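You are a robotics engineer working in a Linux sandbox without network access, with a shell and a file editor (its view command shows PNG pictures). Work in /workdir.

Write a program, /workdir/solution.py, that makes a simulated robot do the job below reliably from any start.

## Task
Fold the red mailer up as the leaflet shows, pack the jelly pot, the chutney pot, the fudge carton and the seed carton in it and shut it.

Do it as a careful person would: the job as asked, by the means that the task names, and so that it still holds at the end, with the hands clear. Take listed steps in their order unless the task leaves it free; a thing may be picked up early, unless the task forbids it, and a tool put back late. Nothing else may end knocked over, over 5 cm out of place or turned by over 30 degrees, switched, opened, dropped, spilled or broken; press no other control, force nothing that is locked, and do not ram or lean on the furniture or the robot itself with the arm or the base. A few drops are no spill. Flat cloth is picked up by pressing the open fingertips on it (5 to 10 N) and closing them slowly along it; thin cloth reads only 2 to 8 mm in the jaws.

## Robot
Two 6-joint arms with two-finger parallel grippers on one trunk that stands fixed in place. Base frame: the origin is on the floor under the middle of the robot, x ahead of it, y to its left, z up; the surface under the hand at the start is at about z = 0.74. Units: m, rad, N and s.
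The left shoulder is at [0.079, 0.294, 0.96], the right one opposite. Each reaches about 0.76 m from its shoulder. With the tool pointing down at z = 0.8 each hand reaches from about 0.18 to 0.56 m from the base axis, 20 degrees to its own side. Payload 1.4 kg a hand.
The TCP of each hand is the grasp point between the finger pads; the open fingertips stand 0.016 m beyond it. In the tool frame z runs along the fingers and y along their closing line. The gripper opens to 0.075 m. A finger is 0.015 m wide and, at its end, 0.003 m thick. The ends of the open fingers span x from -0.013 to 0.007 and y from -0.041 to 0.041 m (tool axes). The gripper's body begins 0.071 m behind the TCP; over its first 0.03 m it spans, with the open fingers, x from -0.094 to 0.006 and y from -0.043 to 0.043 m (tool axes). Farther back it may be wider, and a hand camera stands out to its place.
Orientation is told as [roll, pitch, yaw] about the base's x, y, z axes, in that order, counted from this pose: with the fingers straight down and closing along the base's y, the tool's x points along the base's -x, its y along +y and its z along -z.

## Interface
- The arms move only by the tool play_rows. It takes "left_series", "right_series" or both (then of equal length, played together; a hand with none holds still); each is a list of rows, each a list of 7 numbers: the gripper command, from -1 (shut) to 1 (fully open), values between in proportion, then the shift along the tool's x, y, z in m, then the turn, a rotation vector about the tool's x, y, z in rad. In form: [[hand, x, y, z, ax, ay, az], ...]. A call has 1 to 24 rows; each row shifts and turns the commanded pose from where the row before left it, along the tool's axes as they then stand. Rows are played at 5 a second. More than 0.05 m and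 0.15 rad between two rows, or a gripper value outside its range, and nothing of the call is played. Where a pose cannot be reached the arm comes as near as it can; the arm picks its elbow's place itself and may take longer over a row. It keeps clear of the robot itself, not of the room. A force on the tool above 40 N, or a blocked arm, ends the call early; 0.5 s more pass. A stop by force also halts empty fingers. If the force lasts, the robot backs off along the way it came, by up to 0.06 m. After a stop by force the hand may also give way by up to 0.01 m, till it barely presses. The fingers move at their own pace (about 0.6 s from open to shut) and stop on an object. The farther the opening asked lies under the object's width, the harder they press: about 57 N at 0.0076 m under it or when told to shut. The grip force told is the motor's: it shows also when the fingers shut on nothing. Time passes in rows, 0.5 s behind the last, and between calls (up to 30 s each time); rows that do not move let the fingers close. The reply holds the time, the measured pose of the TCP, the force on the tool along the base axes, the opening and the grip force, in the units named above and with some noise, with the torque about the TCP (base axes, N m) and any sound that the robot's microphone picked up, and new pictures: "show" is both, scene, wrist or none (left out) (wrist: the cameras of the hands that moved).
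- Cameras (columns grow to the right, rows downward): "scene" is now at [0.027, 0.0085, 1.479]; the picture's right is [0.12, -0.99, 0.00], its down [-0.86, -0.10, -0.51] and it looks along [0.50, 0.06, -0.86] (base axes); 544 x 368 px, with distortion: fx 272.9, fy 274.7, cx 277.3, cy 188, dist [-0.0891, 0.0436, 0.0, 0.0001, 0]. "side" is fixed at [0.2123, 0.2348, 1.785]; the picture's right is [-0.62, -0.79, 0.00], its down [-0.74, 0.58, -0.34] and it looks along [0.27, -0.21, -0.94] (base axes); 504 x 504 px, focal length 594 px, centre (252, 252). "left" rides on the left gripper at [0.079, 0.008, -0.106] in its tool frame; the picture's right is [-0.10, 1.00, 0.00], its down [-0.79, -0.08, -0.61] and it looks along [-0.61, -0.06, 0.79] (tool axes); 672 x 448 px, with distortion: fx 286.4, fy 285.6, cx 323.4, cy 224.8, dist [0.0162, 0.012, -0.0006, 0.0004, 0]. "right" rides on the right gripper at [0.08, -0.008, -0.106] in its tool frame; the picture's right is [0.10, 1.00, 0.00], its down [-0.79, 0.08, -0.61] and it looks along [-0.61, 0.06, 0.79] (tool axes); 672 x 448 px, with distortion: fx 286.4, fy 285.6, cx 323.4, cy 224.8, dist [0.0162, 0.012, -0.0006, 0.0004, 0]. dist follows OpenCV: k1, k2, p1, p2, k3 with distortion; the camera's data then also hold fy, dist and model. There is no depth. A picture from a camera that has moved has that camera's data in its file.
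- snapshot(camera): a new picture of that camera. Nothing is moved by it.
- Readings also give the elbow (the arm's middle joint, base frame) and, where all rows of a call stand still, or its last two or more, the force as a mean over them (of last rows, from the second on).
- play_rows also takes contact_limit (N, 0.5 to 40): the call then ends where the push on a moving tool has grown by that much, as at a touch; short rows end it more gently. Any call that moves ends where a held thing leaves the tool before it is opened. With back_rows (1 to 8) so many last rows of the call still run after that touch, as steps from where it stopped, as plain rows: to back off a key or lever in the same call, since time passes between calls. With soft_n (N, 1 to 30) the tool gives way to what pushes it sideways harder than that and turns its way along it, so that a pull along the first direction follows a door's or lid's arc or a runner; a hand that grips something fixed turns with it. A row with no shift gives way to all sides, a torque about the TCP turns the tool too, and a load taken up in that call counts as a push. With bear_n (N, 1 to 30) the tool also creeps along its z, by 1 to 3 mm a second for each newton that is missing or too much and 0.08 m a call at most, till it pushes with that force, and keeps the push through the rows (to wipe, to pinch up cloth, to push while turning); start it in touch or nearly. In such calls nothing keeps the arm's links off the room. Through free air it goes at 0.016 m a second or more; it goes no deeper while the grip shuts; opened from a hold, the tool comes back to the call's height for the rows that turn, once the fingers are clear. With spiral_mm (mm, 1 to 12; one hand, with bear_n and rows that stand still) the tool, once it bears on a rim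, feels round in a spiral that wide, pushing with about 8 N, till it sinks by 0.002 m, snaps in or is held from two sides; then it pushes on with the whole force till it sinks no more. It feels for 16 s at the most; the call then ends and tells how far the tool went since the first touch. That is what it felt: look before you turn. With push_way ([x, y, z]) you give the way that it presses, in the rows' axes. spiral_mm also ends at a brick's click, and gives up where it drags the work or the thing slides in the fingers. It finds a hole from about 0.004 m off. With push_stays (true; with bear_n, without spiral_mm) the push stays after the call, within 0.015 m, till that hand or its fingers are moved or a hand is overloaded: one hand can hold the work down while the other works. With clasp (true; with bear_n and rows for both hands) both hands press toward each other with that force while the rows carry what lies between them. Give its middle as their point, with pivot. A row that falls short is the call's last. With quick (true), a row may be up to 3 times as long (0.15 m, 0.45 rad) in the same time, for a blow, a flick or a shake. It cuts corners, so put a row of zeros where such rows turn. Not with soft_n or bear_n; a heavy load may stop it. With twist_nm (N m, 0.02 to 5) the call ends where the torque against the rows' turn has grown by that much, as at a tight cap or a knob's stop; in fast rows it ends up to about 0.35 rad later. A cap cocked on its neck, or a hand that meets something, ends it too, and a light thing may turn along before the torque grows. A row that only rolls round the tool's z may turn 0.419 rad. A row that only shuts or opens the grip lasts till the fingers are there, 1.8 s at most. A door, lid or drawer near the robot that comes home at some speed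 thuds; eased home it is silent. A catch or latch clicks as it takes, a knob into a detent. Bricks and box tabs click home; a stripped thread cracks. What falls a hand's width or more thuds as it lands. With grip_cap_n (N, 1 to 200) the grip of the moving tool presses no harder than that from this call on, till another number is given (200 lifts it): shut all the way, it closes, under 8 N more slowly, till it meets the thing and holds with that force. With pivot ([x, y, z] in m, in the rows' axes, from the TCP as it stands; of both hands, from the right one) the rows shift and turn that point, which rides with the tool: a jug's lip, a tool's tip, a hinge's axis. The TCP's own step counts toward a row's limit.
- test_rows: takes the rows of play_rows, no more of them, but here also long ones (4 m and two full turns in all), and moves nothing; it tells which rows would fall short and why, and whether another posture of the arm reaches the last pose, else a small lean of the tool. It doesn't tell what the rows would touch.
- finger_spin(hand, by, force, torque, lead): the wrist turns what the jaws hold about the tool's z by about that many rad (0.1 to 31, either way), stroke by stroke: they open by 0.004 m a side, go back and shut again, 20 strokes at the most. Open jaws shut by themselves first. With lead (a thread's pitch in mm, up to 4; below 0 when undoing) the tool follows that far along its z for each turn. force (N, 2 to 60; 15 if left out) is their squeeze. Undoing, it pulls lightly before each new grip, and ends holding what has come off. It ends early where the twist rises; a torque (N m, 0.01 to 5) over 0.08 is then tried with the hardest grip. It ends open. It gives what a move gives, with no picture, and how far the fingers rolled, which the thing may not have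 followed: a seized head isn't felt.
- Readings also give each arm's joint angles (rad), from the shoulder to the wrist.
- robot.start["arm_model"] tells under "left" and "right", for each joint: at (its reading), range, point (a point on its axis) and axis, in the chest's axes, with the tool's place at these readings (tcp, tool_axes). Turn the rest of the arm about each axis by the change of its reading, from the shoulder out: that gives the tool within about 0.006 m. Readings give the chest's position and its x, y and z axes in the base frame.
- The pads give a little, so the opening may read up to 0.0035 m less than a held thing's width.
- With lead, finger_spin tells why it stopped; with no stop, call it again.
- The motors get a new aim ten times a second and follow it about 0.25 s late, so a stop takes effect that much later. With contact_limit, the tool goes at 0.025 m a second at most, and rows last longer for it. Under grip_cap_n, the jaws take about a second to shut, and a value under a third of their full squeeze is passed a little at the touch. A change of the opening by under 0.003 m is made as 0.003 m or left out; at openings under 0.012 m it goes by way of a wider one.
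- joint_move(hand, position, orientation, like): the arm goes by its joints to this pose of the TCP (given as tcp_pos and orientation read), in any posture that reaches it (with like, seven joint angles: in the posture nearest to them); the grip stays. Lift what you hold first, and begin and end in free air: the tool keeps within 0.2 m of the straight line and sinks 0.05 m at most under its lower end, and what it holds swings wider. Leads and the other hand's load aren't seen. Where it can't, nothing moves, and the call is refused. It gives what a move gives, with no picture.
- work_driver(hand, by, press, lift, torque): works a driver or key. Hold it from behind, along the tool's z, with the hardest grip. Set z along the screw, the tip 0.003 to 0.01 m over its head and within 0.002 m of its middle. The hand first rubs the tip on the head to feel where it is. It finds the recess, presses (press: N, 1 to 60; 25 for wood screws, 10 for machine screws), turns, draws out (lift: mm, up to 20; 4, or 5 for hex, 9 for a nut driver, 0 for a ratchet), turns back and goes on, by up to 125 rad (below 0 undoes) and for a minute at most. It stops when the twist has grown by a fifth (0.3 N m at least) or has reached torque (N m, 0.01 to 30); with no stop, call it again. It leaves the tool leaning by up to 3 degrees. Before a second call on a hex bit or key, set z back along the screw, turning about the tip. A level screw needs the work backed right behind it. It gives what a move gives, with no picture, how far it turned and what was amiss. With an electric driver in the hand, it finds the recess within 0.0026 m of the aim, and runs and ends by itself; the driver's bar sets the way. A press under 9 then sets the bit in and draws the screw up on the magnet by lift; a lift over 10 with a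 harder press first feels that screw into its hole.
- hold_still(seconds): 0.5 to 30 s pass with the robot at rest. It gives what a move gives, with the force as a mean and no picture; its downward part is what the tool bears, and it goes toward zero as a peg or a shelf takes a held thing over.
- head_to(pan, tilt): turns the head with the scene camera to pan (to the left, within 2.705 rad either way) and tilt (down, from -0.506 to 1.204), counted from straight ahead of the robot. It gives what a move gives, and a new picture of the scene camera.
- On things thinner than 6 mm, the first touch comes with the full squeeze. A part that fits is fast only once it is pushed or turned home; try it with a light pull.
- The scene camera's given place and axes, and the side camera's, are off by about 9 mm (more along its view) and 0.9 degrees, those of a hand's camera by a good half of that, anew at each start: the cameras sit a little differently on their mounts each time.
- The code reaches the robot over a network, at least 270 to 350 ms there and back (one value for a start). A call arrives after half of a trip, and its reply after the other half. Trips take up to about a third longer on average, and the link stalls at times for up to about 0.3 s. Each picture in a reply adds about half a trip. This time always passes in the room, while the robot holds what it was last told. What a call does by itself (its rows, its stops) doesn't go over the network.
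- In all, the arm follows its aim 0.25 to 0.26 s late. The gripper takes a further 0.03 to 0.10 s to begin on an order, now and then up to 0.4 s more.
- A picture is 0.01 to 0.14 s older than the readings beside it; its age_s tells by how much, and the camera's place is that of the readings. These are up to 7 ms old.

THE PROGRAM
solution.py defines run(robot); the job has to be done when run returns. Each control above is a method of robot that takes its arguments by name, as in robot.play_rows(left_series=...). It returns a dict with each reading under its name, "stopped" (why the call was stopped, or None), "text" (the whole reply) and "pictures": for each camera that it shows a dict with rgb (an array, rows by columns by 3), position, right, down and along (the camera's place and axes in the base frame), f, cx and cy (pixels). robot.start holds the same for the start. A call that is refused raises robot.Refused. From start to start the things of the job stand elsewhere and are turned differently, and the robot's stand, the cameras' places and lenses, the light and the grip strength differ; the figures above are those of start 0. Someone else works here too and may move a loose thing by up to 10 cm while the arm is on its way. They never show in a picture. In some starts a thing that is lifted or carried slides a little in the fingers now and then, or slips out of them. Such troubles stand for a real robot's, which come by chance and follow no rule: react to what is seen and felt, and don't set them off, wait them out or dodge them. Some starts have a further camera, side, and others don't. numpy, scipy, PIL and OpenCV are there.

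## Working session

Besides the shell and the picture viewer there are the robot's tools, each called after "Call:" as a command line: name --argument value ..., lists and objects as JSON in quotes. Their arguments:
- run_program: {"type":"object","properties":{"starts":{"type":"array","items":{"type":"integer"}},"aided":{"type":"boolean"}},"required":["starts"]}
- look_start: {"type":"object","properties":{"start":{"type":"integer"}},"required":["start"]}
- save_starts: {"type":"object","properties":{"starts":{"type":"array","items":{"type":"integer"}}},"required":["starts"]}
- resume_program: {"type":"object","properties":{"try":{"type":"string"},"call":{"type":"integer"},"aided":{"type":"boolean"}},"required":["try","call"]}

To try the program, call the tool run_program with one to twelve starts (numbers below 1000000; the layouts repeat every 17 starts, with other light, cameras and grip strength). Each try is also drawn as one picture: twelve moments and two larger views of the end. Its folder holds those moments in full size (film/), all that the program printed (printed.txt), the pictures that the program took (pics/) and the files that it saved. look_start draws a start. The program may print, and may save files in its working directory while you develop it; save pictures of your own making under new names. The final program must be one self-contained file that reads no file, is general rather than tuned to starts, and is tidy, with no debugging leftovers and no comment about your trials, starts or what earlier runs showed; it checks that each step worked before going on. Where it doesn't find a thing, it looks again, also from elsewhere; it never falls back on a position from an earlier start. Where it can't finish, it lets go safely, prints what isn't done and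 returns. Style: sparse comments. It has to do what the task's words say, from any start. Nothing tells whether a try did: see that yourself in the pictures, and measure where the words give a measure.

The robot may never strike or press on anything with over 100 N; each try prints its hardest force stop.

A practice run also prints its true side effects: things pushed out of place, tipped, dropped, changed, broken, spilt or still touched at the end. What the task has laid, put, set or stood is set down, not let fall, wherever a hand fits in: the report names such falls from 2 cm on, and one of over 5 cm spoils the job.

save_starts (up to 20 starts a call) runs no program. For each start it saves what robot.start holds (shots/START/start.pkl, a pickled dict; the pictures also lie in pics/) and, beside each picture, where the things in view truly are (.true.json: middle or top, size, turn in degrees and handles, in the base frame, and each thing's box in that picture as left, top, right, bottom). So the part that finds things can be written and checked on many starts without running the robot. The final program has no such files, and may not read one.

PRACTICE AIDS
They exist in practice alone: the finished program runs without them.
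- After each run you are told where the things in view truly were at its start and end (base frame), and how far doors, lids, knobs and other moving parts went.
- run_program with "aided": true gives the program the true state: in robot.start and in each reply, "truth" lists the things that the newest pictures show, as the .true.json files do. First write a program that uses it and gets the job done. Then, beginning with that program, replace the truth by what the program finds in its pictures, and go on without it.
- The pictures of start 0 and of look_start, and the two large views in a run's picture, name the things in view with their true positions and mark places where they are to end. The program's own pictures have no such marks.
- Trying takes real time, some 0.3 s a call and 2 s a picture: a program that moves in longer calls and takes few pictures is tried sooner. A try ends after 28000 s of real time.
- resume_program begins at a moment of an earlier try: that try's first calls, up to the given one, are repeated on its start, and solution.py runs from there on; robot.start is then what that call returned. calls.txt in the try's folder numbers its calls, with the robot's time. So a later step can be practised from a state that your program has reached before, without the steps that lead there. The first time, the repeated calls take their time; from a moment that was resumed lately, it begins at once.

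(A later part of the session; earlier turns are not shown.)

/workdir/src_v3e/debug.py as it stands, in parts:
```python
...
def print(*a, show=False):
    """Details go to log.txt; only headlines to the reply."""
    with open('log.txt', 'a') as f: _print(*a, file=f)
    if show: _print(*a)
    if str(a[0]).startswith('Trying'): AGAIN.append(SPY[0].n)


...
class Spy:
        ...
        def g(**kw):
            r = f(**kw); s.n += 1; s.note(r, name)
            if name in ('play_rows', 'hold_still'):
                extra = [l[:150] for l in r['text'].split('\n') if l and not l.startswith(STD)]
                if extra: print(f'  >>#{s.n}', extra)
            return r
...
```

View /workdir/runs/070_start213/film.png

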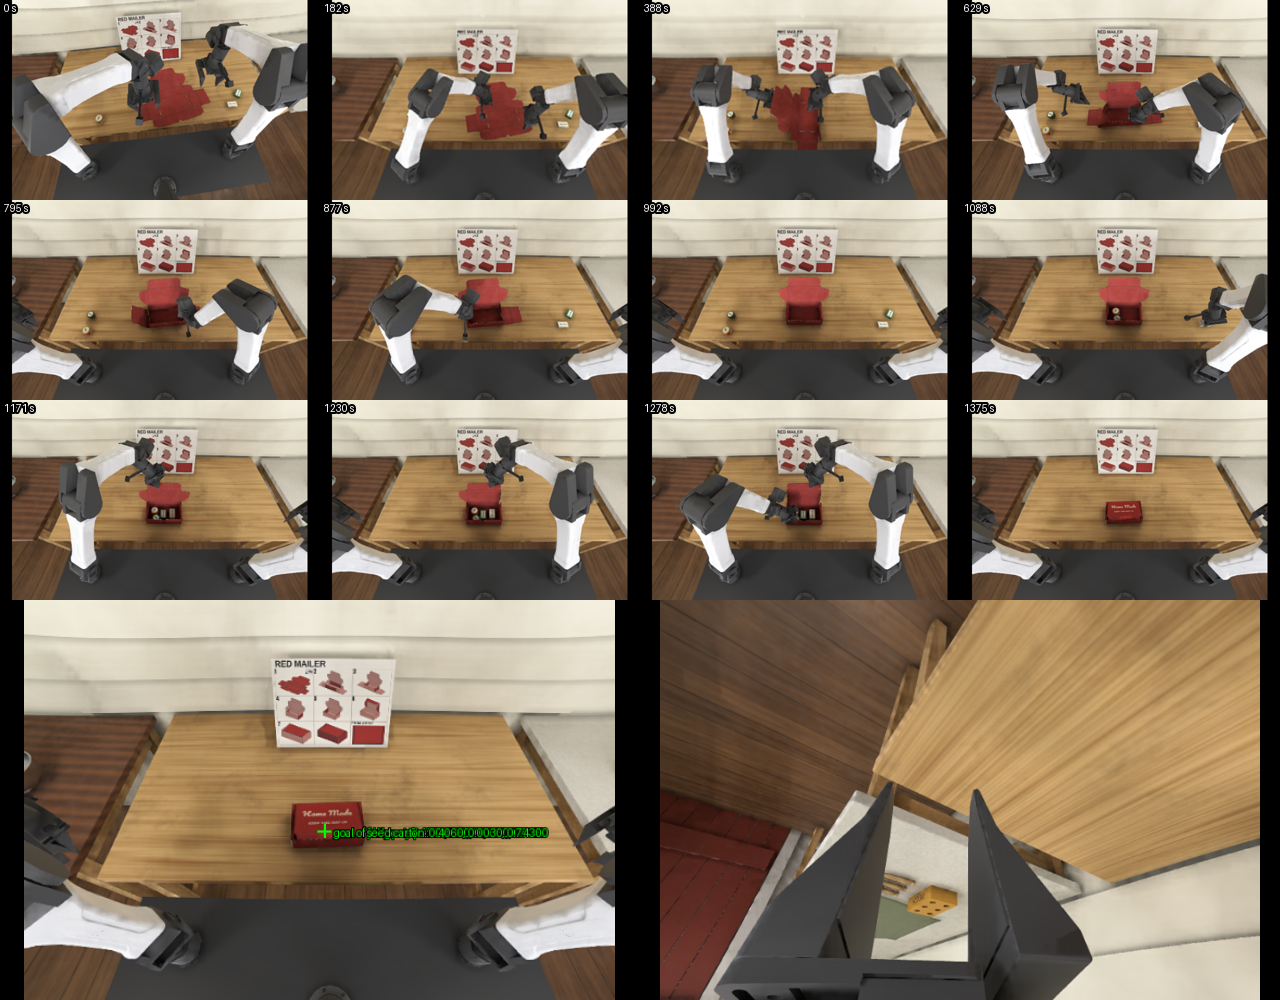

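```bash
cd /workdir && cat > tmp/shuts.py <<'E'
import re,glob,sys
for f in sorted(glob.glob('/workdir/runs/0[67][0-9]_*/log.txt')):
    run=f.split('/')[-2]
    if run[:3]<sys.argv[1]: continue
    t=open(f).read()
    if '== shut' not in t: continue
    t=t[t.index('== shut'):]
    lid=tuck=0; out=[]; last=None
    for l in t.split('\n'):
        m=re.search(r' lid=(-?\d+)(?![-+\d])',l); 
        if m and 'look' not in l: lid=int(m[1])
        m=re.search(r' tuck=(-?\d+)(?![-+\d])',l)
        if m and 'look' not in l: tuck=int(m[1])
        m=re.match(r'#(\d+) fork (-?\d+) (\d+).* g(\d+)',l)
        if m and m[1]!=last:
            last=m[1]; M=re.search(r'M\[(\S+) (\S+)',re.sub(r'\[ +','[',re.sub(' +',' ',l)))
            out.append(f"{lid}/{tuck}({int(m[3])-tuck:+d})")
        if 'held thing' in l and '>>' in l: out.append('STOP')
        if re.match(r'#\d+ out',l): out.append(f'| {lid}/{tuck}'); break
    print(run[:3],run[9:],' '.join(out))
E
python3 tmp/shuts.py 067
```

```text
067 17 -4/95(+4) -2/113(-1) -2/113(+0) 5/116(+1) 14/116(+0) 23/116(-1) 32/116(-3) 41/116(-4) 51/116(-4) 64/114(+1) 73/114(+2) 73/114(+1) STOP | 81/97
067 20 -4/90(+5) -2/109(+0) -2/109(+0) 1/125(-1) 8/130(-3) 18/130(-3) 29/130(-4) 38/130(-5) 49/130(-5) 60/130(-4) 73/130(-4) 73/130(-3) | 71/102
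067 25 -4/93(+3) -2/110(-1) 0/115(-4) 6/116(-1) 15/116(-2) 21/116(-3) STOP 27/116(-1) 41/114(-4) 48/114(-4) 57/114(-4) 62/110(+6) 73/107(+11) 73/107(+11) | 82/96
067 28 -3/105(-2) -1/115(-3) -1/118(-5) 1/126(-3) 10/130(-5) 21/128(-5) 31/128(-8) 40/128(-9) 49/128(-9) 61/125(-9) 74/124(-9) 74/124(-10) STOP | 77/100
067 29 -4/100(-1) -2/114(-2) 1/121(-4) 1/128(-3) 10/136(-4) 19/136(-5) 29/136(-5) 38/136(-6) 48/136(-6) 59/136(-7) 71/134(-6) 73/134(-8) STOP | 72/102
067 30 -6/97(+1) -3/114(-3) -3/116(-3) -1/127(-3) 6/132(-3) 18/132(-5) 29/132(-5) 38/132(-6) 47/132(-7) 58/131(-7) 73/129(-6) 73/129(-6) STOP | 74/101
067 31 -6/96(+3) -6/111(+0) -3/114(-1) -3/114(+1) 8/131(-3) 18/131(-4) 27/131(-5) 37/131(-5) 48/131(-6) 60/131(-5) 73/131(-6) 73/131(-6) STOP | 73/102
068 35 -7/101(+1) -4/117(-3) -4/119(-2) -2/129(-1) 6/138(-4) 18/138(-4) 28/138(-4) 38/138(-4) 48/139(-5) 60/139(-4) 71/139(-3) 71/139(-3) | 70/102
068 36 -4/95(+2) -2/112(-1) 0/115(-3) 0/127(-2) 11/133(-4) 21/133(-5) 30/133(-6) 39/133(-6) 49/133(-7) 59/133(-7) 72/130(-6) 72/130(-6) | 74/101
068 38 -5/97(+4) -5/112(+1) -2/118(-1) -2/130(-1) 7/131(-1) 19/131(-1) 28/131(-1) 38/131(-2) 49/133(-4) 62/133(-1) STOP 70/133(+0) 70/133(+0) | 72/102
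068 39 -6/92(+3) -5/108(+1) -3/112(-2) -3/126(-1) 6/129(-2) 19/129(-3) 28/129(-4) 37/129(-5) 48/129(-5) 61/129(-4) 73/129(-3) 73/129(-2) | 73/102
068 40 -4/92(+4) -2/107(+1) -2/110(-1) 4/116(+1) 19/112(+2) 26/116(+0) 35/116(-3) 43/116(-4) 52/116(-5) 62/114(-4) STOP 73/105(+4) 73/105(+5) | 78/99
068 41 -6/94(+1) -6/109(+0) -2/112(-2) -2/124(-2) 4/130(-4) 18/130(-5) 27/130(-7) 36/130(-7) 47/130(-6) 61/131(-6) 72/131(-5) 72/131(-4) | 72/102
068 44 -4/94(+3) -2/114(-2) -2/114(-2) -2/122(-1) 7/128(-2) 18/128(-3) 28/128(-4) 38/128(-4) 48/128(-4) 61/128(-3) 72/127(-1) 72/127(+0) STOP | 72/102
068 49 -6/95(+3) -6/108(+1) -2/114(-1) -2/122(-1) 8/129(-3) 19/129(-4) 29/129(-5) 38/129(-6) 49/129(-5) 61/129(-6) 72/127(-3) 72/127(-3) STOP | 74/101
068 50 -5/94(+3) -3/111(-1) -1/116(-3) -1/123(-1) 6/131(-3) 18/131(-2) 28/131(-3) 38/133(-6) 48/133(-6) 61/133(-4) 71/133(-4) 71/133(-4) | 70/102
070 201 -4/93(+3) -3/111(+0) -1/111(-1) -1/116(+1) 15/116(+0) 23/116(-1) 32/116(-3) 41/116(-4) 51/116(-4) 64/114(+2) STOP 72/110(+7) 72/110(+8) | 85/94
070 202 -4/98(+2) -2/112(+0) 1/114(-1) 3/116(+1) 18/116(+0) 25/116(-2) STOP 38/104(+10) 49/96(+13) 56/96(+12) 62/94(+16) 67/89(+32) 71/89(+37) 71/87(+39) | 84/64
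070 210 -4/96(+3) -4/111(+0) -1/115(-2) -1/125(-1) 6/133(-3) 18/133(-5) 28/133(-6) 37/133(-7) 48/133(-8) 62/133(-7) 73/133(-6) 73/133(-7) | 70/102
070 211 -5/93(+3) -3/112(-1) -1/114(-4) -1/116(-2) 12/116(-2) 22/116(-4) STOP 29/116(-2) 38/116(-4) 46/116(-5) 54/116(-6) 64/116(-4) 76/113(-3) 76/113(-2) STOP | 82/96
070 212 -7/96(+3) -5/113(-1) -5/116(-2) -3/124(-1) 4/133(-3) 18/133(-4) 28/133(-5) 36/133(-6) 47/134(-6) 60/134(-6) 72/134(-5) 72/134(-5) | 72/102
070 213 -4/98(+2) 1/116(-2) 1/116(-1) 4/116(+0) 18/116(-1) 25/116(-3) STOP 30/126(-3) 40/127(-4) 47/127(-4) 55/127(-5) 62/127(-7) 71/124(+1) 71/124(+0) | 76/100
070 214 -4/91(+4) -4/109(+1) 0/112(-2) 0/116(-1) 17/112(+5) 24/116(+4) 34/116(+3) 43/116(+4) 52/116(+5) 64/114(+7) 73/114(+9) 73/114(+9) | 73/100
070 215 -5/93(+1) -5/106(-1) -2/112(-5) -2/124(-4) 4/131(-5) 16/131(-5) 26/131(-5) 36/131(-5) 46/131(-6) 60/131(-4) 71/131(-3) 71/131(-3) STOP | 71/102
```

```bash
cd /workdir && ./lg 070_start210 sideL sideR | cut -c1-200;  ./lg 070_start213 sideL sideR | cut -c1-200
```

```text
== sideL@383
 look#389 d[1 -1] y-0.3 sh0.67 0s 
#394 pinch r[101 32 40] F[-0.1 -0.4 0.8] g2 |  front=87 fearL=98
#395 ear held r[101 20 28] F[0.3 -0.9 -7.7] g2 | M[0 2 1] | back=90
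 look#397 d[1 0] y0.4 sh0.62 0s 
 >>#399 ['the right forearm leant on something, up to 12 N', 'stopped in row 8 (right hand): the arm was blocked; the commanded pose is now the measured one']
Trying again: stopped in row 8 (right hand): the arm was blocked
 at roll:1829 hold_ear:1642 lean_lid:1709 travel:1000 move:791 play:773
 look#408 d[0 1] y-0.2 sh0.78 1s 
 look#413 d[-0 1] y-0.3 sh0.66 0s bearR=90+7 
#418 pinch r[99 26 33] F[-0.3 0.7 -2.4] g2 | M[-2 -1 2] | back=83
#419 ear held r[97 20 26] F[0.4 0.5 -10.3] g2 | M[-2 -1 2] | back=92 bearR=91
 look#421 d[-0 1] y-0.6 sh0.69 0s 
 >>#423 ['the right forearm leant on something, up to 13 N']
#425 leant l[57 137 174] F[0.4 2.1 -0.9] g0 r[98 20 25] F[0.5 0.7 -10.8] g2 | M[-1 -2 2] y1 t0 | lid=-38 tuck=-2
 look#429 d[-0 -1] y0.8 sh0.57 0s lid=-19-6 
#433 tipped l[-245 0 9] F[-0.1 -0.2 -0.1] g0 r[101 17 32] F[-1.3 4.6 -6.2] g2 | M[1 -7 11] y1 t4 | lid=-19 bearR=93 outerR=3
#435 down l[-208 1 7] F[0.9 -0.2 -0.1] g0 r[99 19 25] F[0.2 1.8 -12.2] g2 | M[4 -4 2] y2 t0 | bearR=95 outerR=1 outerL=8 topL=5 innerL=4
 look#438 d[-1 1] y-0.3 sh0.63 0s 
 look#442 d[1 1] y-0.9 sh0.58 0s 
#442 upright l[-122 10 86] F[-0.1 -0.8 -0.3] g40 | M[-1 -1 2] y1 t0 | bearR=98 outerL=87 topL=6
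#443 rolled l[-87 2 32] F[-1.1 -1.4 -1.3] g40 | M[0 -2 1] y1 t0 | outerL=90 topL=72 innerL=65
#444 deep l[-92 1 13] F[0.2 -0.9 -1.6] g28 | M[0 -2 1] y1 t0 | fearL=92 innerL=90
#445 0 0.028 l[-92 1 13] F[0.3 -0.1 -0.2] g28 | M[0 -2 1] y1 t0 | 
#446 4 0.022 l[-94 2 11] F[0 -0.5 0.8] g21 | M[0 -2 1] y1 t0 | innerL=97
#447 9 0.016 l[-97 1 11] F[-0.4 -0.9 1.8] g16 | M[0 -2 1] y1 t0 | fearL=90 innerL=103
#448 9 0.011 l[-98 1 11] F[-0.2 -0.5 0.7] g14 | M[0 -2 1] y1 t0 | innerL=105
#449 4 0 l[-108 1 11] F[0.6 -0.4 -0.2] g9 | M[-7 -3 1] y1 t0 | topL=70 innerL=110
#450 0 0 l[-108 2 12] F[0.1 -0.8 2 ] g8 | M[-7 -2 2] y1 t0 | 
 >>#451 ['stopped in row 9 (left hand): the force on the tool passed its limit at 40 N (the readings are from after the stop); the commanded pose is now the mea']
#452 dragged l[-108 5 8] F[-0 -0.1 0.2] g9 | M[-7 0 2] y1 t1 | topL=72 innerL=108
 look#457 d[2 3] y-0.9 sh0.64 1s fearL=89+12 topL=43-11 innerL=69+12 
#457 let go l[-107 -15 71] F[-0.1 -1 2.9] g32 | M[-2 -3 3] y1 t1 | bearR=100 outerL=66 topL=43 innerL=69
 look#460 d[2 3] y-0.9 sh0.65 1s fearL=89+12 topL=43-7 innerL=69+8 
 look#465 d[0 2] y-0.3 sh0.49 3s fearL=90+11 innerL=64+12 
#465 upright l[-74 1 72] F[4.1 1.5 -2.6] g75 | M[0 -2 3] | bearR=103 outerL=90 topL=40 innerL=64
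#466 rolled l[-82 -5 31] F[0.3 -1 1.8] g40 | M[5 -4 2] y1 t0 | bearR=105 fearL=93 outerL=87 topL=55 innerL=85
#467 deep l[-90 -3 9] F[-0.9 -1 1.4] g28 | M[5 -4 1] y1 t0 | fearL=90 outerL=89 topL=62 innerL=102
#468 0 0.028 l[-89 -3 9] F[-1 -0.7 3.3] g28 | M[4 -4 1] y1 t0 | innerL=101
#469 4 0.022 l[-91 -1 9] F[-0.9 -0.4 2.3] g22 | M[3 -4 2] y1 t0 | innerL=104
#470 9 0.016 l[-97 -2 10] F[-1 -0.6 2.8] g15 | M[1 -4 2] y1 t0 | topL=64 innerL=110
#471 9 0.011 l[-101 -2 9] F[-0.3 -0.5 1.7] g14 | M[-3 -4 2] y1 t0 | bearR=103 topL=66
#472 4 0 l[-112 0 10] F[0.3 -1.3 2.5] g9 | M[-12 -3 4] y0 t1 | fearR=97 bearR=101 topL=72 innerL=108
#473 0 0 l[-106 1 11] F[-0.3 -0.9 2.5] g9 | M[-6 -3 4] y0 t1 | 
#475 dragged l[-107 3 6] F[-0.7 4.9 -16.4] g9 | M[-6 -3 2] y-1 t0 | topL=74 innerL=106
 look#480 d[0 2] y0.2 sh0.62 1s outerL=90+8 fearL=90+11 topL=73-33 innerL=106-10 
#480 let go l[-107 -35 67] F[-0.2 -1 3.9] g32 | M[0 -2 1] | 
 look#484 d[0 1] y0.3 sh0.59 0s outerL=90+9 fearL=90+11 topL=73+13 innerL=106-12 
 >>#488 ['heard: click, click']
#488 press l[-94 -11 59] F[-0.4 -0.1 -19.7] g0 |  topL=95 innerL=86
#489 seated l[-94 -11 59] F[-0.4 -0.1 -19.8] g0 |  
 look#493 d[0 2] y0.3 sh0.56 1s outerL=90+7 fearL=90+11 topL=94-8 innerL=86+8 
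== sideR@494
== sideL@376
 look#382 d[1 -1] y0.4 sh0.69 0s 
#387 pinch r[101 32 38] F[-0.1 -0 0.1] g2 |  front=88 fearL=98
#388 ear held r[98 20 28] F[0.4 0.4 -9.4] g2 | M[-1 1 2] y1 t1 | back=89 bearR=90
 look#390 d[0 -2] y-0.6 sh0.79 0s 
#394 leant l[56 138 174] F[-0.5 1.1 0.2] g0 r[99 21 27] F[0.5 0.1 -9.3] g2 | M[-1 0 2] y1 t0 | lid=-35 tuck=-2
 look#398 d[0 -2] y0.0 sh0.70 0s 
#402 tipped l[-245 -1 9] F[-0.5 -0.2 0.6] g0 r[102 18 34] F[-1 2.9 -2.5] g2 | M[1 -6 13] y1 t5 | back=87 lid=-17 outerR=3
#404 down l[-207 2 11] F[0.8 -0.5 -0.5] g0 r[100 19 27] F[0.2 1.8 -11.3] g2 | M[3 -3 2] y2 t0 | back=89 bearR=92 outerR=1 outerL=9 topL=5 innerL=4
 look#407 d[-0 3] y-0.1 sh0.66 0s 
 look#411 d[0 -0] y-1.4 sh0.56 0s innerL=6-21 outerL=84-22 WRONG
#411 upright l[-124 8 90] F[2.2 0.5 -1.9] g40 | M[0 0 2] y1 t0 | bearR=95 outerL=84 topL=6 innerL=6
Trying again: the side flap has not come up
 at roll:1836
 look#419 d[1 -0] y0.1 sh0.81 1s innerL=1-23 
 look#423 d[1 -0] y0.0 sh0.73 0s 
#426 pinch r[100 27 34] F[0 0.3 -0.1] g2 |  back=79 bearR=91 outerL=43 topL=1 innerL=1
#427 ear held r[99 20 27] F[0.1 0.6 -9.9] g2 |  back=89
 look#429 d[1 -0] y0.0 sh0.71 0s 
 look#435 d[1 -2] y-0.5 sh0.62 0s topL=4+10 innerL=3-12 
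#435 upright l[-121 -1 90] F[1 0.1 -0.5] g40 | M[-1 2 1] y1 t0 | outerL=89 topL=4
#436 rolled l[-90 -2 32] F[0.1 0.2 -4.5] g40 | M[-1 2 1] y1 t0 | fearL=93 topL=99 innerL=40
#437 deep l[-91 -2 12] F[-0.2 -0.3 -1.4] g28 | M[-1 2 1] y1 t0 | fearL=90 innerL=63
#438 0 0.028 l[-90 -2 12] F[-0.3 0.1 0.6] g28 | M[-1 2 1] y1 t0 | 
#439 4 0.022 l[-92 -1 13] F[-0.3 -0.2 0.7] g23 | M[0 2 1] y1 t0 | topL=81 innerL=84
#440 9 0.016 l[-96 -2 13] F[0.7 0.5 -1.7] g14 | M[0 2 1] y1 t0 | topL=70 innerL=105
#441 9 0.011 l[-96 -2 13] F[1 1.1 -3.2] g14 | M[0 2 1] y1 t0 | 
#442 4 0 l[-106 -3 14] F[1.2 1.1 -3.7] g9 | M[-7 0 1] y1 t0 | innerL=109
#443 0 0 l[-105 -2 14] F[0.1 0 -0.1] g8 | M[-6 1 1] y1 t0 | topL=73 innerL=107
 >>#444 ['heard: click, click']
#445 dragged l[-107 0 8] F[-0.7 4 -14.7] g9 | M[-6 1 1] y1 t0 | topL=81 innerL=99
 look#450 d[1 2] y-0.8 sh0.62 1s topL=81-19 outerL=90+9 
#450 let go l[-104 -41 71] F[-0.1 -1 2.4] g32 | M[-1 -2 2] y1 t0 | 
 look#454 d[2 -1] y-0.7 sh0.58 0s outerL=90+9 
#458 press l[-94 -10 61] F[-0.1 -0.1 -20.5] g0 | M[-2 1 1] y1 t0 | topL=94 innerL=86
#459 seated l[-95 -11 60] F[-0.2 -0.3 -19.8] g0 | M[-2 1 1] y1 t0 | 
 look#463 d[1 -1] y-0.6 sh0.57 1s topL=93-7 innerL=86+8 outerL=90+8 
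== sideR@464
```

```bash
cd /workdir && ./lg 070_start202 sideL pack | cut -c1-200;  ./lg 070_start215 sideR pack | cut -c1-200
```

```text
== sideL@397
 look#404 d[-0 0] y0.2 sh0.70 0s 
#407 pinch r[100 33 39] F[-0.3 0.5 -1.2] g2 |  front=85 bearR=90 fearL=100
#408 ear held r[98 21 27] F[0.4 -0.6 -7.7] g2 | M[-1 -1 2] y1 t0 | back=90
 look#410 d[0 -2] y-0.2 sh0.75 0s 
#414 leant l[57 139 176] F[1 2.1 -0.6] g0 r[98 22 26] F[0.7 -0.7 -7.5] g2 | M[0 0 2] y1 t0 | lid=-36 tuck=-2 fearR=102 bearR=92
 look#418 d[0 -3] y0.1 sh0.67 0s 
#423 tipped l[-246 0 11] F[0.7 0.4 -0.8] g0 r[102 20 33] F[-0.6 1.5 -1.4] g2 | M[2 -4 12] y1 t5 | back=89 lid=-18 fearR=101 outerR=3
#425 down l[-208 -1 9] F[1.5 0.4 -0.7] g0 r[98 21 27] F[0.6 -0.1 -8.1] g2 | M[1 -1 2] y1 t0 | back=90 bearR=93 outerR=1 outerL=8 topL=4 innerL=4
 look#428 d[1 1] y0.7 sh0.58 0s 
 look#432 d[-0 -1] y-0.6 sh0.64 0s 
#432 upright l[-125 6 90] F[3.7 1.5 -2.9] g39 | M[0 1 2] y1 t0 | fearR=102 outerL=84 topL=6 innerL=6
#433 rolled l[-89 -4 30] F[-1.2 -1.1 -0.3] g40 | M[1 0 1] y1 t0 | bearR=95 fearL=90 outerL=89 topL=98 innerL=42
#434 deep l[-91 -2 14] F[-0.8 -1.2 1 ] g28 | M[1 0 1] y1 t0 | innerL=62
#435 0 0.028 l[-90 -1 13] F[-0.7 -0.4 2.3] g28 | M[1 0 1] y1 t0 | 
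#436 4 0.022 l[-92 -1 14] F[-0.4 -0.1 0.6] g22 | M[1 1 1] y1 t0 | topL=83 innerL=83
#437 9 0.016 l[-95 -2 14] F[0.4 0.7 -1.7] g14 | M[2 1 1] y1 t0 | topL=70 innerL=106
#438 9 0.011 l[-96 -2 14] F[0.6 1 -2.4] g14 | M[1 0 1] y1 t0 | 
#439 4 0 l[-104 -2 14] F[0.6 0.6 -2.1] g9 | M[-4 -1 1] y1 t0 | innerL=109
#440 0 0 l[-104 -2 14] F[-0.2 0.2 0.4] g9 | M[-4 -1 1] y1 t0 | outerL=90 topL=73 innerL=108
 >>#441 ['heard: click, click']
#442 dragged l[-105 0 7] F[-0.9 3.8 -14 ] g9 | M[-4 -1 1] y1 t0 | topL=81 innerL=100
 look#447 d[1 1] y0.3 sh0.60 1s innerL=98-36 fearL=90+11 topL=81-22 
#447 let go l[-106 -35 72] F[-0.3 -1.5 3.7] g32 |  
 look#451 d[1 -1] y0.4 sh0.67 0s fearL=90+10 
#455 press l[-96 -12 61] F[0 0.1 -21 ] g0 |  topL=95 innerL=86
#456 seated l[-96 -12 61] F[-0 0 -20.6] g0 |  
 look#460 d[-0 -1] y0.4 sh0.59 1s innerL=86+8 fearL=90+10 outerL=90+8 topL=94-8 
== sideR@461
 look#467 d[-1 0] y0.6 sh0.65 0s innerL=86+8 topL=94-8 
#472 pinch l[-100 -11 31] F[-0.1 0.4 -8 ] g9 | M[0 0 1] y-1 t0 | front=88 fearR=101 bearR=88
 look#474 d[-0 -1] y0.4 sh0.71 0s innerL=87+7 topL=94-8 
#477 tipped l[-105 -13 39] F[0.7 1.7 -3 ] g9 r[244 -1 10] F[0.9 -0.4 0.9] g0 | M[-4 -3 17] y-0 t5 | 
#479 down l[-104 -13 31] F[0.5 0.8 -8.9] g9 r[204 -1 10] F[0.7 -0.3 0.6] g0 | M[-3 -2 1] | outerR=9 topR=5 innerR=5
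 look#482 d[-1 -0] y0.3 sh0.59 0s innerL=87+7 topL=94-8 
 look#486 d[0 -1] y0.5 sh0.62 0s innerL=86+8 topL=94-8 
#486 upright r[121 -1 89] F[-0.7 -0 -0.1] g39 | M[0 1 1] y-1 t0 | outerR=87
#487 rolled r[86 -3 33] F[1.2 -0.5 -2 ] g40 | M[0 1 1] y-1 t0 | fearR=94 outerR=90 topR=99 innerR=33
#488 deep r[92 -4 14] F[-0.1 0.1 -2.4] g28 | M[0 1 1] y-1 t0 | fearR=90 innerR=61
#489 0 0.028 r[92 -3 14] F[-0.1 0.7 -0.6] g28 | M[0 1 1] y-1 t0 | 
#490 4 0.022 r[94 -2 14] F[0 -0.2 0.6] g21 | M[0 1 1] y-1 t0 | topR=83 innerR=83
 >>#491 ['stopped in row 2 (right hand): the held thing left the tool; the commanded pose is now the measured one']
#492 9 0.016 r[98 -2 13] F[-0.1 -0.1 0.4] g16 | M[0 3 2] y-1 t0 | topR=70 innerR=106
#493 9 0.011 r[98 -2 14] F[-1 1 -2.3] g13 | M[1 3 2] y-1 t0 | 
#494 4 0 r[106 -1 14] F[-1.1 0.7 -2.7] g9 | M[6 3 3] y-1 t1 | topR=72 innerR=109
#495 0 0 r[105 -1 14] F[0 0.5 -0.7] g8 | M[4 2 3] y-1 t0 | topR=73 innerR=107
 >>#496 ['heard: click, click']
#497 dragged r[105 -1 6] F[1 2.9 -12.1] g9 | M[4 2 2] y0 t1 | topR=81 innerR=100
 look#502 d[0 2] y-0.3 sh0.68 1s innerL=86+8 fearR=90+18 topL=94-8 WRONG
#502 let go r[102 -41 72] F[0.3 -0.9 2.2] g32 | M[0 -2 2] | 
 look#506 d[0 2] y-0.5 sh0.63 0s innerL=86+8 fearR=90+20 topL=94-8 WRONG
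#508 press r[96 -12 59] F[0.2 -0.2 -19.3] g0 | M[0 -2 2] y1 t0 | topR=82 innerR=97
#509 seated r[96 -12 59] F[0.2 -0.2 -19.5] g0 | M[0 -2 2] y1 t0 | 
 look#513 d[0 1] y0.2 sh0.55 1s innerL=86+8 outerR=90+10 fearR=90+20 topL=94-8 WRONG
== pack@514
== sideR@504
 look#510 d[1 0] y-0.7 sh0.73 2s 
 look#513 d[0 0] y-0.7 sh0.66 0s 
#518 pinch l[-102 -13 30] F[-0.3 -1.7 -3.7] g9 | M[-3 -1 2] y1 t0 | back=88 lid=-16 bearR=90
 look#520 d[1 -1] y-0.9 sh0.67 0s 
#524 tipped l[-108 -18 36] F[-0 -1 3.4] g9 r[245 1 10] F[0.4 -0.4 0.5] g0 | M[-7 -7 14] y1 t5 | 
#526 down l[-107 -17 31] F[0.8 -0.5 -5.3] g9 r[204 1 6] F[1.7 -1 2.1] g0 | M[-8 -4 2] y1 t1 | outerR=5 topR=3 innerR=2 outerL=90
 look#529 d[1 0] y-0.1 sh0.61 0s 
 look#533 d[1 1] y1.1 sh0.51 1s outerR=84-22 innerR=6-12 WRONG
#533 upright r[123 -5 88] F[-0.4 -0.7 0.8] g39 | M[-1 0 2] y-1 t1 | outerR=84 topR=6 innerR=6
Trying again: the side flap has not come up
 at roll:1836
 look#541 d[0 0] y-0.8 sh0.71 1s 
 look#547 d[-1 1] y-0.5 sh0.75 0s 
#552 pinch r[1 -59 25] F[0.6 -0.6 2.4] g2 |  front=90 outerR=43 topR=1 innerR=1
#553 turned r[0 -61 25] F[0.7 -0.7 2.9] g2 |  
 look#559 d[0 -1] y-0.5 sh0.64 0s innerR=1+21 
 look#562 d[-1 1] y-0.6 sh0.60 0s 
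#566 pinch l[-103 -11 30] F[0 -0.9 -5.7] g9 | M[-2 -2 1] y1 t0 | topL=84
 look#568 d[-0 -0] y-1.0 sh0.57 0s fearR=95-8 
 look#574 d[-1 0] y0.6 sh0.46 3s fearR=95-8 innerR=12+10 
#574 upright r[107 0 75] F[-4.3 0.5 -3.6] g40 | M[1 0 2] y-1 t0 | bearR=91 outerR=90 topR=19 innerR=12
#575 rolled r[88 0 31] F[1.9 -2.4 1.4] g40 | M[0 -1 1] y-1 t0 | topR=99 innerR=38
#576 deep r[90 0 16] F[0.5 -1.3 0.1] g28 | M[0 -1 1] y-1 t0 | fearR=93 innerR=60
#577 0 0.028 r[90 1 16] F[0.3 -0.4 1 ] g28 | M[0 0 1] y-1 t0 | bearR=90
 >>#578 ['stopped in row 2 (right hand): the held thing left the tool; the commanded pose is now the measured one']
#579 4 0.022 r[93 2 17] F[-0.2 0.3 -1.2] g20 | M[0 1 2] y-1 t0 | fearR=90 outerR=89 topR=83 innerR=84
 >>#580 ['stopped in row 2 (right hand): the held thing left the tool; the commanded pose is now the measured one']
#581 9 0.016 r[96 3 17] F[-1.4 0.6 -3 ] g13 | M[0 2 2] y-1 t0 | topR=70 innerR=105
#582 9 0.011 r[96 2 17] F[-1.2 0.7 -3.1] g13 | M[0 2 2] y-1 t0 | 
#583 4 0 r[102 3 17] F[-1.1 1.1 -4.5] g9 | M[2 2 3] y-1 t1 | innerR=109
#584 0 0 r[102 4 17] F[0.5 -0.5 0.5] g9 | M[2 1 3] y-1 t1 | topR=73 innerR=107
 >>#585 ['heard: click, click']
#586 dragged r[102 5 8] F[1 3.6 -14.1] g9 | M[2 1 2] | topR=81 innerR=99
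 look#591 d[0 2] y-0.1 sh0.55 1s topR=81-12 innerR=98-8 
#591 let go r[102 -31 73] F[0.4 -0.3 0.9] g32 | M[0 -2 2] | 
 look#595 d[1 1] y-0.4 sh0.56 0s 
#599 press r[96 -12 61] F[0.1 0.2 -20.9] g0 |  topR=82 innerR=97
#600 seated r[96 -12 61] F[0.1 0.1 -20.8] g0 |  
 look#604 d[1 1] y-0.5 sh0.57 1s 
== pack@605
```

```bash
cd /workdir && cat > tmp/rolls.py <<'E'
import re,glob,sys
rows=[]
for f in sorted(glob.glob('/workdir/runs/0[67][0-9]_*/log.txt')):
    run=f.split('/')[-2]
    if run[:3]<sys.argv[1]: continue
    A={}; cur=None
    for l in open(f).read().split('\n'):
        if 'look#' in l: continue
        for k,v in re.findall(r'(\w+)=(-?\d+)',l): A[k]=int(v)
        m=re.match(r'#(\d+) (rolled|deep|9 0.016|0 0|dragged|let go|seated) ([lr])\[\s*(-?\d+)\s+(-?\d+)\s+(-?\d+)\] F\[\s*(\S+)\s+(\S+)\s+(\S+)\s*\] g(\d+)',l)
        if m:
            S=m[3].upper(); st=f"{A.get('top'+S)}/{A.get('inner'+S)}"
            if m[2]=='rolled': cur=[run[:3],run[9:],S,'#'+m[1],st]; rows.append(cur)
            elif cur is not None:
                if m[2]=='9 0.016': cur.append(f"{st}")
                if m[2]=='0 0': cur.append(f"sq u{abs(int(m[4]))} z{m[6]} {st}")
                if m[2]=='dragged': cur.append(f"dr z{m[6]} F{float(m[9]):.0f} {st}")
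                if m[2]=='let go': cur.append(f"go o{A.get('outer'+S)}")
        if cur is not None and '>>' in l:
            if 'click' in l: cur.append('CLICK'*l.count('click'))
            if '40 N' in l and len(cur)<9: cur.append('40N')
for r in rows: print(*r)
E
python3 tmp/rolls.py 066 | awk '{print}' | cut -c1-150
```

```text
066 0 L #436 99/28 74/97 sq u99 z18 72/108 CLICKCLICK dr z9 F-14 81/100 go o89
066 0 R #494 99/35 75/97 sq u102 z17 73/107 CLICKCLICK dr z5 F-13 81/99 go o89
066 10 L #426 99/27 72/102 sq u106 z16 74/107 CLICKCLICK dr z6 F-12 82/98 go o89
066 10 R #484 98/35 72/102 sq u103 z16 74/107 CLICKCLICK dr z5 F-12 82/99 go o89
066 12 L #407 99/31 73/100 sq u101 z19 76/104 CLICKCLICK dr z11 F-14 81/100 go o89
066 12 R #485 99/33 72/102 sq u105 z13 74/107 CLICKCLICK dr z6 F-15 82/99 go o90
066 13 L #448 99/29 73/100 sq u103 z14 73/107 CLICKCLICK dr z5 F-13 81/100 go o90
066 13 R #508 98/41 72/101 sq u105 z14 72/107 CLICKCLICK dr z4 F-14 81/100 go o89
066 15 L #420 99/33 74/98 sq u101 z18 73/108 CLICKCLICK dr z11 F-15 81/99 go o90
066 15 R #480 99/33 74/97 sq u102 z18 73/108 CLICKCLICK dr z12 F-16 80/100 go o90
066 2 L #425 99/34 71/104 sq u105 z14 74/106 CLICKCLICK dr z5 F-14 82/99 go o90
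066 2 R #486 99/37 71/103 sq u103 z16 73/107 CLICKCLICK dr z5 F-14 83/98 go o89
066 3 L #443 99/37 71/104 sq u103 z18 73/108 CLICKCLICK dr z12 F-14 80/100 go o90
066 3 R #503 99/35 73/99 sq u105 z14 74/106 CLICKCLICK dr z9 F-17 81/100 go o89
066 8 L #418 98/34 76/95 sq u105 z16 74/107 CLICKCLICK dr z9 F-14 80/100 go o90
066 8 R #476 99/37 75/96 sq u104 z17 73/107 CLICKCLICK dr z7 F-13 81/99 go o90
067 17 L #460 99/35 76/95 sq u102 z17 79/101 CLICKCLICK dr z10 F-14 82/98 go o89
067 17 R #514 99/34 74/98 sq u102 z17 74/106 CLICKCLICK dr z9 F-14 81/99 go o90
067 20 L #448 99/34 74/97 sq u106 z14 74/107 CLICKCLICK dr z7 F-14 80/100 go o89
067 20 R #505 99/33 75/96 sq u103 z18 74/107 CLICKCLICK dr z8 F-15 81/100 go o89
067 25 L #428 98/35 76/95 sq u101 z18 73/108 CLICKCLICK dr z14 F-16 81/100 go o89
067 25 R #484 99/34 71/102 sq u106 z12 73/107 CLICKCLICK dr z5 F-15 81/100 go o90
067 28 L #459 99/32 75/96 sq u100 z19 73/108 CLICKCLICK dr z11 F-13 81/100 go o90
067 28 R #517 99/36 70/105 sq u103 z15 74/107 CLICKCLICK dr z7 F-16 81/99 go o89
067 29 L #424 98/36 74/98 sq u100 z18 72/109 CLICKCLICK dr z6 F-12 82/98 go o89
067 29 R #480 99/35 72/102 sq u104 z15 72/110 CLICKCLICK dr z7 F-15 81/100 go o90
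067 30 L #438 99/36 70/107 sq u107 z13 74/107 CLICKCLICK dr z6 F-14 80/100 go o90
067 30 R #496 98/37 72/102 sq u104 z15 74/106 CLICKCLICK dr z6 F-15 82/98 go o89
067 31 L #460 82/67 72/101 sq u105 z15 73/107 CLICKCLICK dr z8 F-14 82/99 go o89
067 31 R #519 99/33 72/102 sq u103 z17 76/105 CLICKCLICK dr z7 F-17 83/98 go o90
067 33 L #444 99/41 71/103 sq u101 z17 74/107 CLICKCLICK dr z6 F-13 82/98 go o90
067 33 R #500 98/40 70/106 sq u103 z14 74/107 CLICKCLICK dr z6 F-14 81/99 go o89
068 35 L #491 99/36 72/102 sq u101 z18 73/107 CLICKCLICK dr z8 F-12 81/100 go o90
068 35 R #550 99/34 70/106 sq u105 z11 72/109 CLICKCLICK dr z5 F-16 81/99 go o90
068 36 L #428 99/35 73/99 sq u100 z16 73/109 CLICKCLICK dr z6 F-13 82/98 go o89
068 36 R #482 99/34 70/107 sq u105 z13 73/107 CLICKCLICK dr z6 F-12 81/99 go o89
068 38 L #460 99/39 70/104 sq u103 z16 73/108 CLICKCLICK dr z9 F-14 81/100 go o90
068 38 R #513 98/37 71/104 sq u106 z14 73/107 CLICKCLICK dr z6 F-14 82/98 go o90
068 39 L #410 99/34 70/106 sq u104 z15 73/107 CLICKCLICK dr z6 F-13 81/100 go o90
068 39 R #471 99/34 78/92 sq u102 z18 73/107 CLICKCLICK dr z8 F-13 82/99 go o90
068 40 L #425 98/39 72/101 sq u102 z19 73/108 CLICKCLICK dr z10 F-13 82/99 go o90
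068 40 R #485 99/37 72/101 sq u105 z13 74/106 CLICKCLICK dr z4 F-14 81/100 go o89
068 41 L #456 99/31 74/98 sq u105 z13 72/109 CLICKCLICK dr z6 F-15 81/100 go o90
068 41 R #514 98/36 74/98 sq u108 z15 72/109 CLICKCLICK dr z5 F-14 80/100 go o89
068 44 L #434 98/37 71/102 sq u108 z14 74/106 CLICKCLICK dr z9 F-16 80/100 go o89
068 44 R #495 99/38 70/104 sq u104 z12 74/107 CLICKCLICK dr z8 F-18 80/100 go o89
068 49 L #434 96/38 72/101 sq u102 z17 74/106 CLICKCLICK dr z8 F-13 81/100 go o90
068 49 R #491 99/35 70/104 sq u105 z14 73/109 CLICKCLICK dr z6 F-16 81/99 go o89
068 50 L #448 88/65 72/101 sq u103 z15 72/107 CLICKCLICK dr z6 F-13 82/98 go o90
068 50 R #509 99/37 73/100 sq u105 z14 73/109 CLICKCLICK dr z4 F-15 82/99 go o90
070 201 L #435 99/33 71/103 sq u101 z16 73/107 CLICKCLICK dr z6 F-15 82/98 go o89
070 201 R #491 98/39 72/101 sq u103 z14 75/106 CLICKCLICK dr z7 F-13 81/99 go o89
070 202 L #433 98/42 70/106 sq u104 z14 73/108 CLICKCLICK dr z7 F-14 81/100 go o90
070 202 R #487 99/33 70/106 sq u105 z14 73/107 CLICKCLICK dr z6 F-12 81/100 go o90
070 210 L #443 72/65 72/103 sq u108 z12 70/110 40N dr z8 F0 72/108 go o66
070 210 L #466 55/85 64/110 sq u106 z11 72/108 dr z6 F-16 74/106 go o89 CLICKCLICK
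070 210 R #523 99/34 74/97 sq u103 z16 75/105 CLICKCLICK dr z8 F-14 82/99 go o90
070 211 L #450 99/35 73/100 sq u105 z13 73/107 CLICKCLICK dr z6 F-15 81/100 go o90
070 211 R #503 99/32 73/99 sq u103 z15 73/107 CLICKCLICK dr z8 F-15 81/99 go o89
070 212 L #426 99/34 74/98 sq u104 z15 73/107 CLICKCLICK dr z8 F-13 80/100 go o90
070 212 R #485 99/33 74/97 sq u103 z17 73/107 CLICKCLICK dr z6 F-12 81/99 go o90
070 213 L #436 99/40 70/105 sq u105 z14 73/107 CLICKCLICK dr z8 F-15 81/99 go o89
070 213 R #492 98/35 74/98 sq u106 z16 73/107 CLICKCLICK dr z7 F-10 80/100 go o90
070 214 L #441 99/33 74/98 sq u102 z16 74/107 CLICKCLICK dr z7 F-14 82/99 go o89
070 214 R #501 99/34 77/93 sq u103 z17 74/106 CLICKCLICK dr z5 F-14 83/97 go o89
070 215 L #477 99/34 75/96 sq u101 z19 73/109 CLICKCLICK dr z10 F-14 80/100 go o89
070 215 R #575 99/38 70/105 sq u102 z17 73/107 CLICKCLICK dr z8 F-14 81/99 go o89
```

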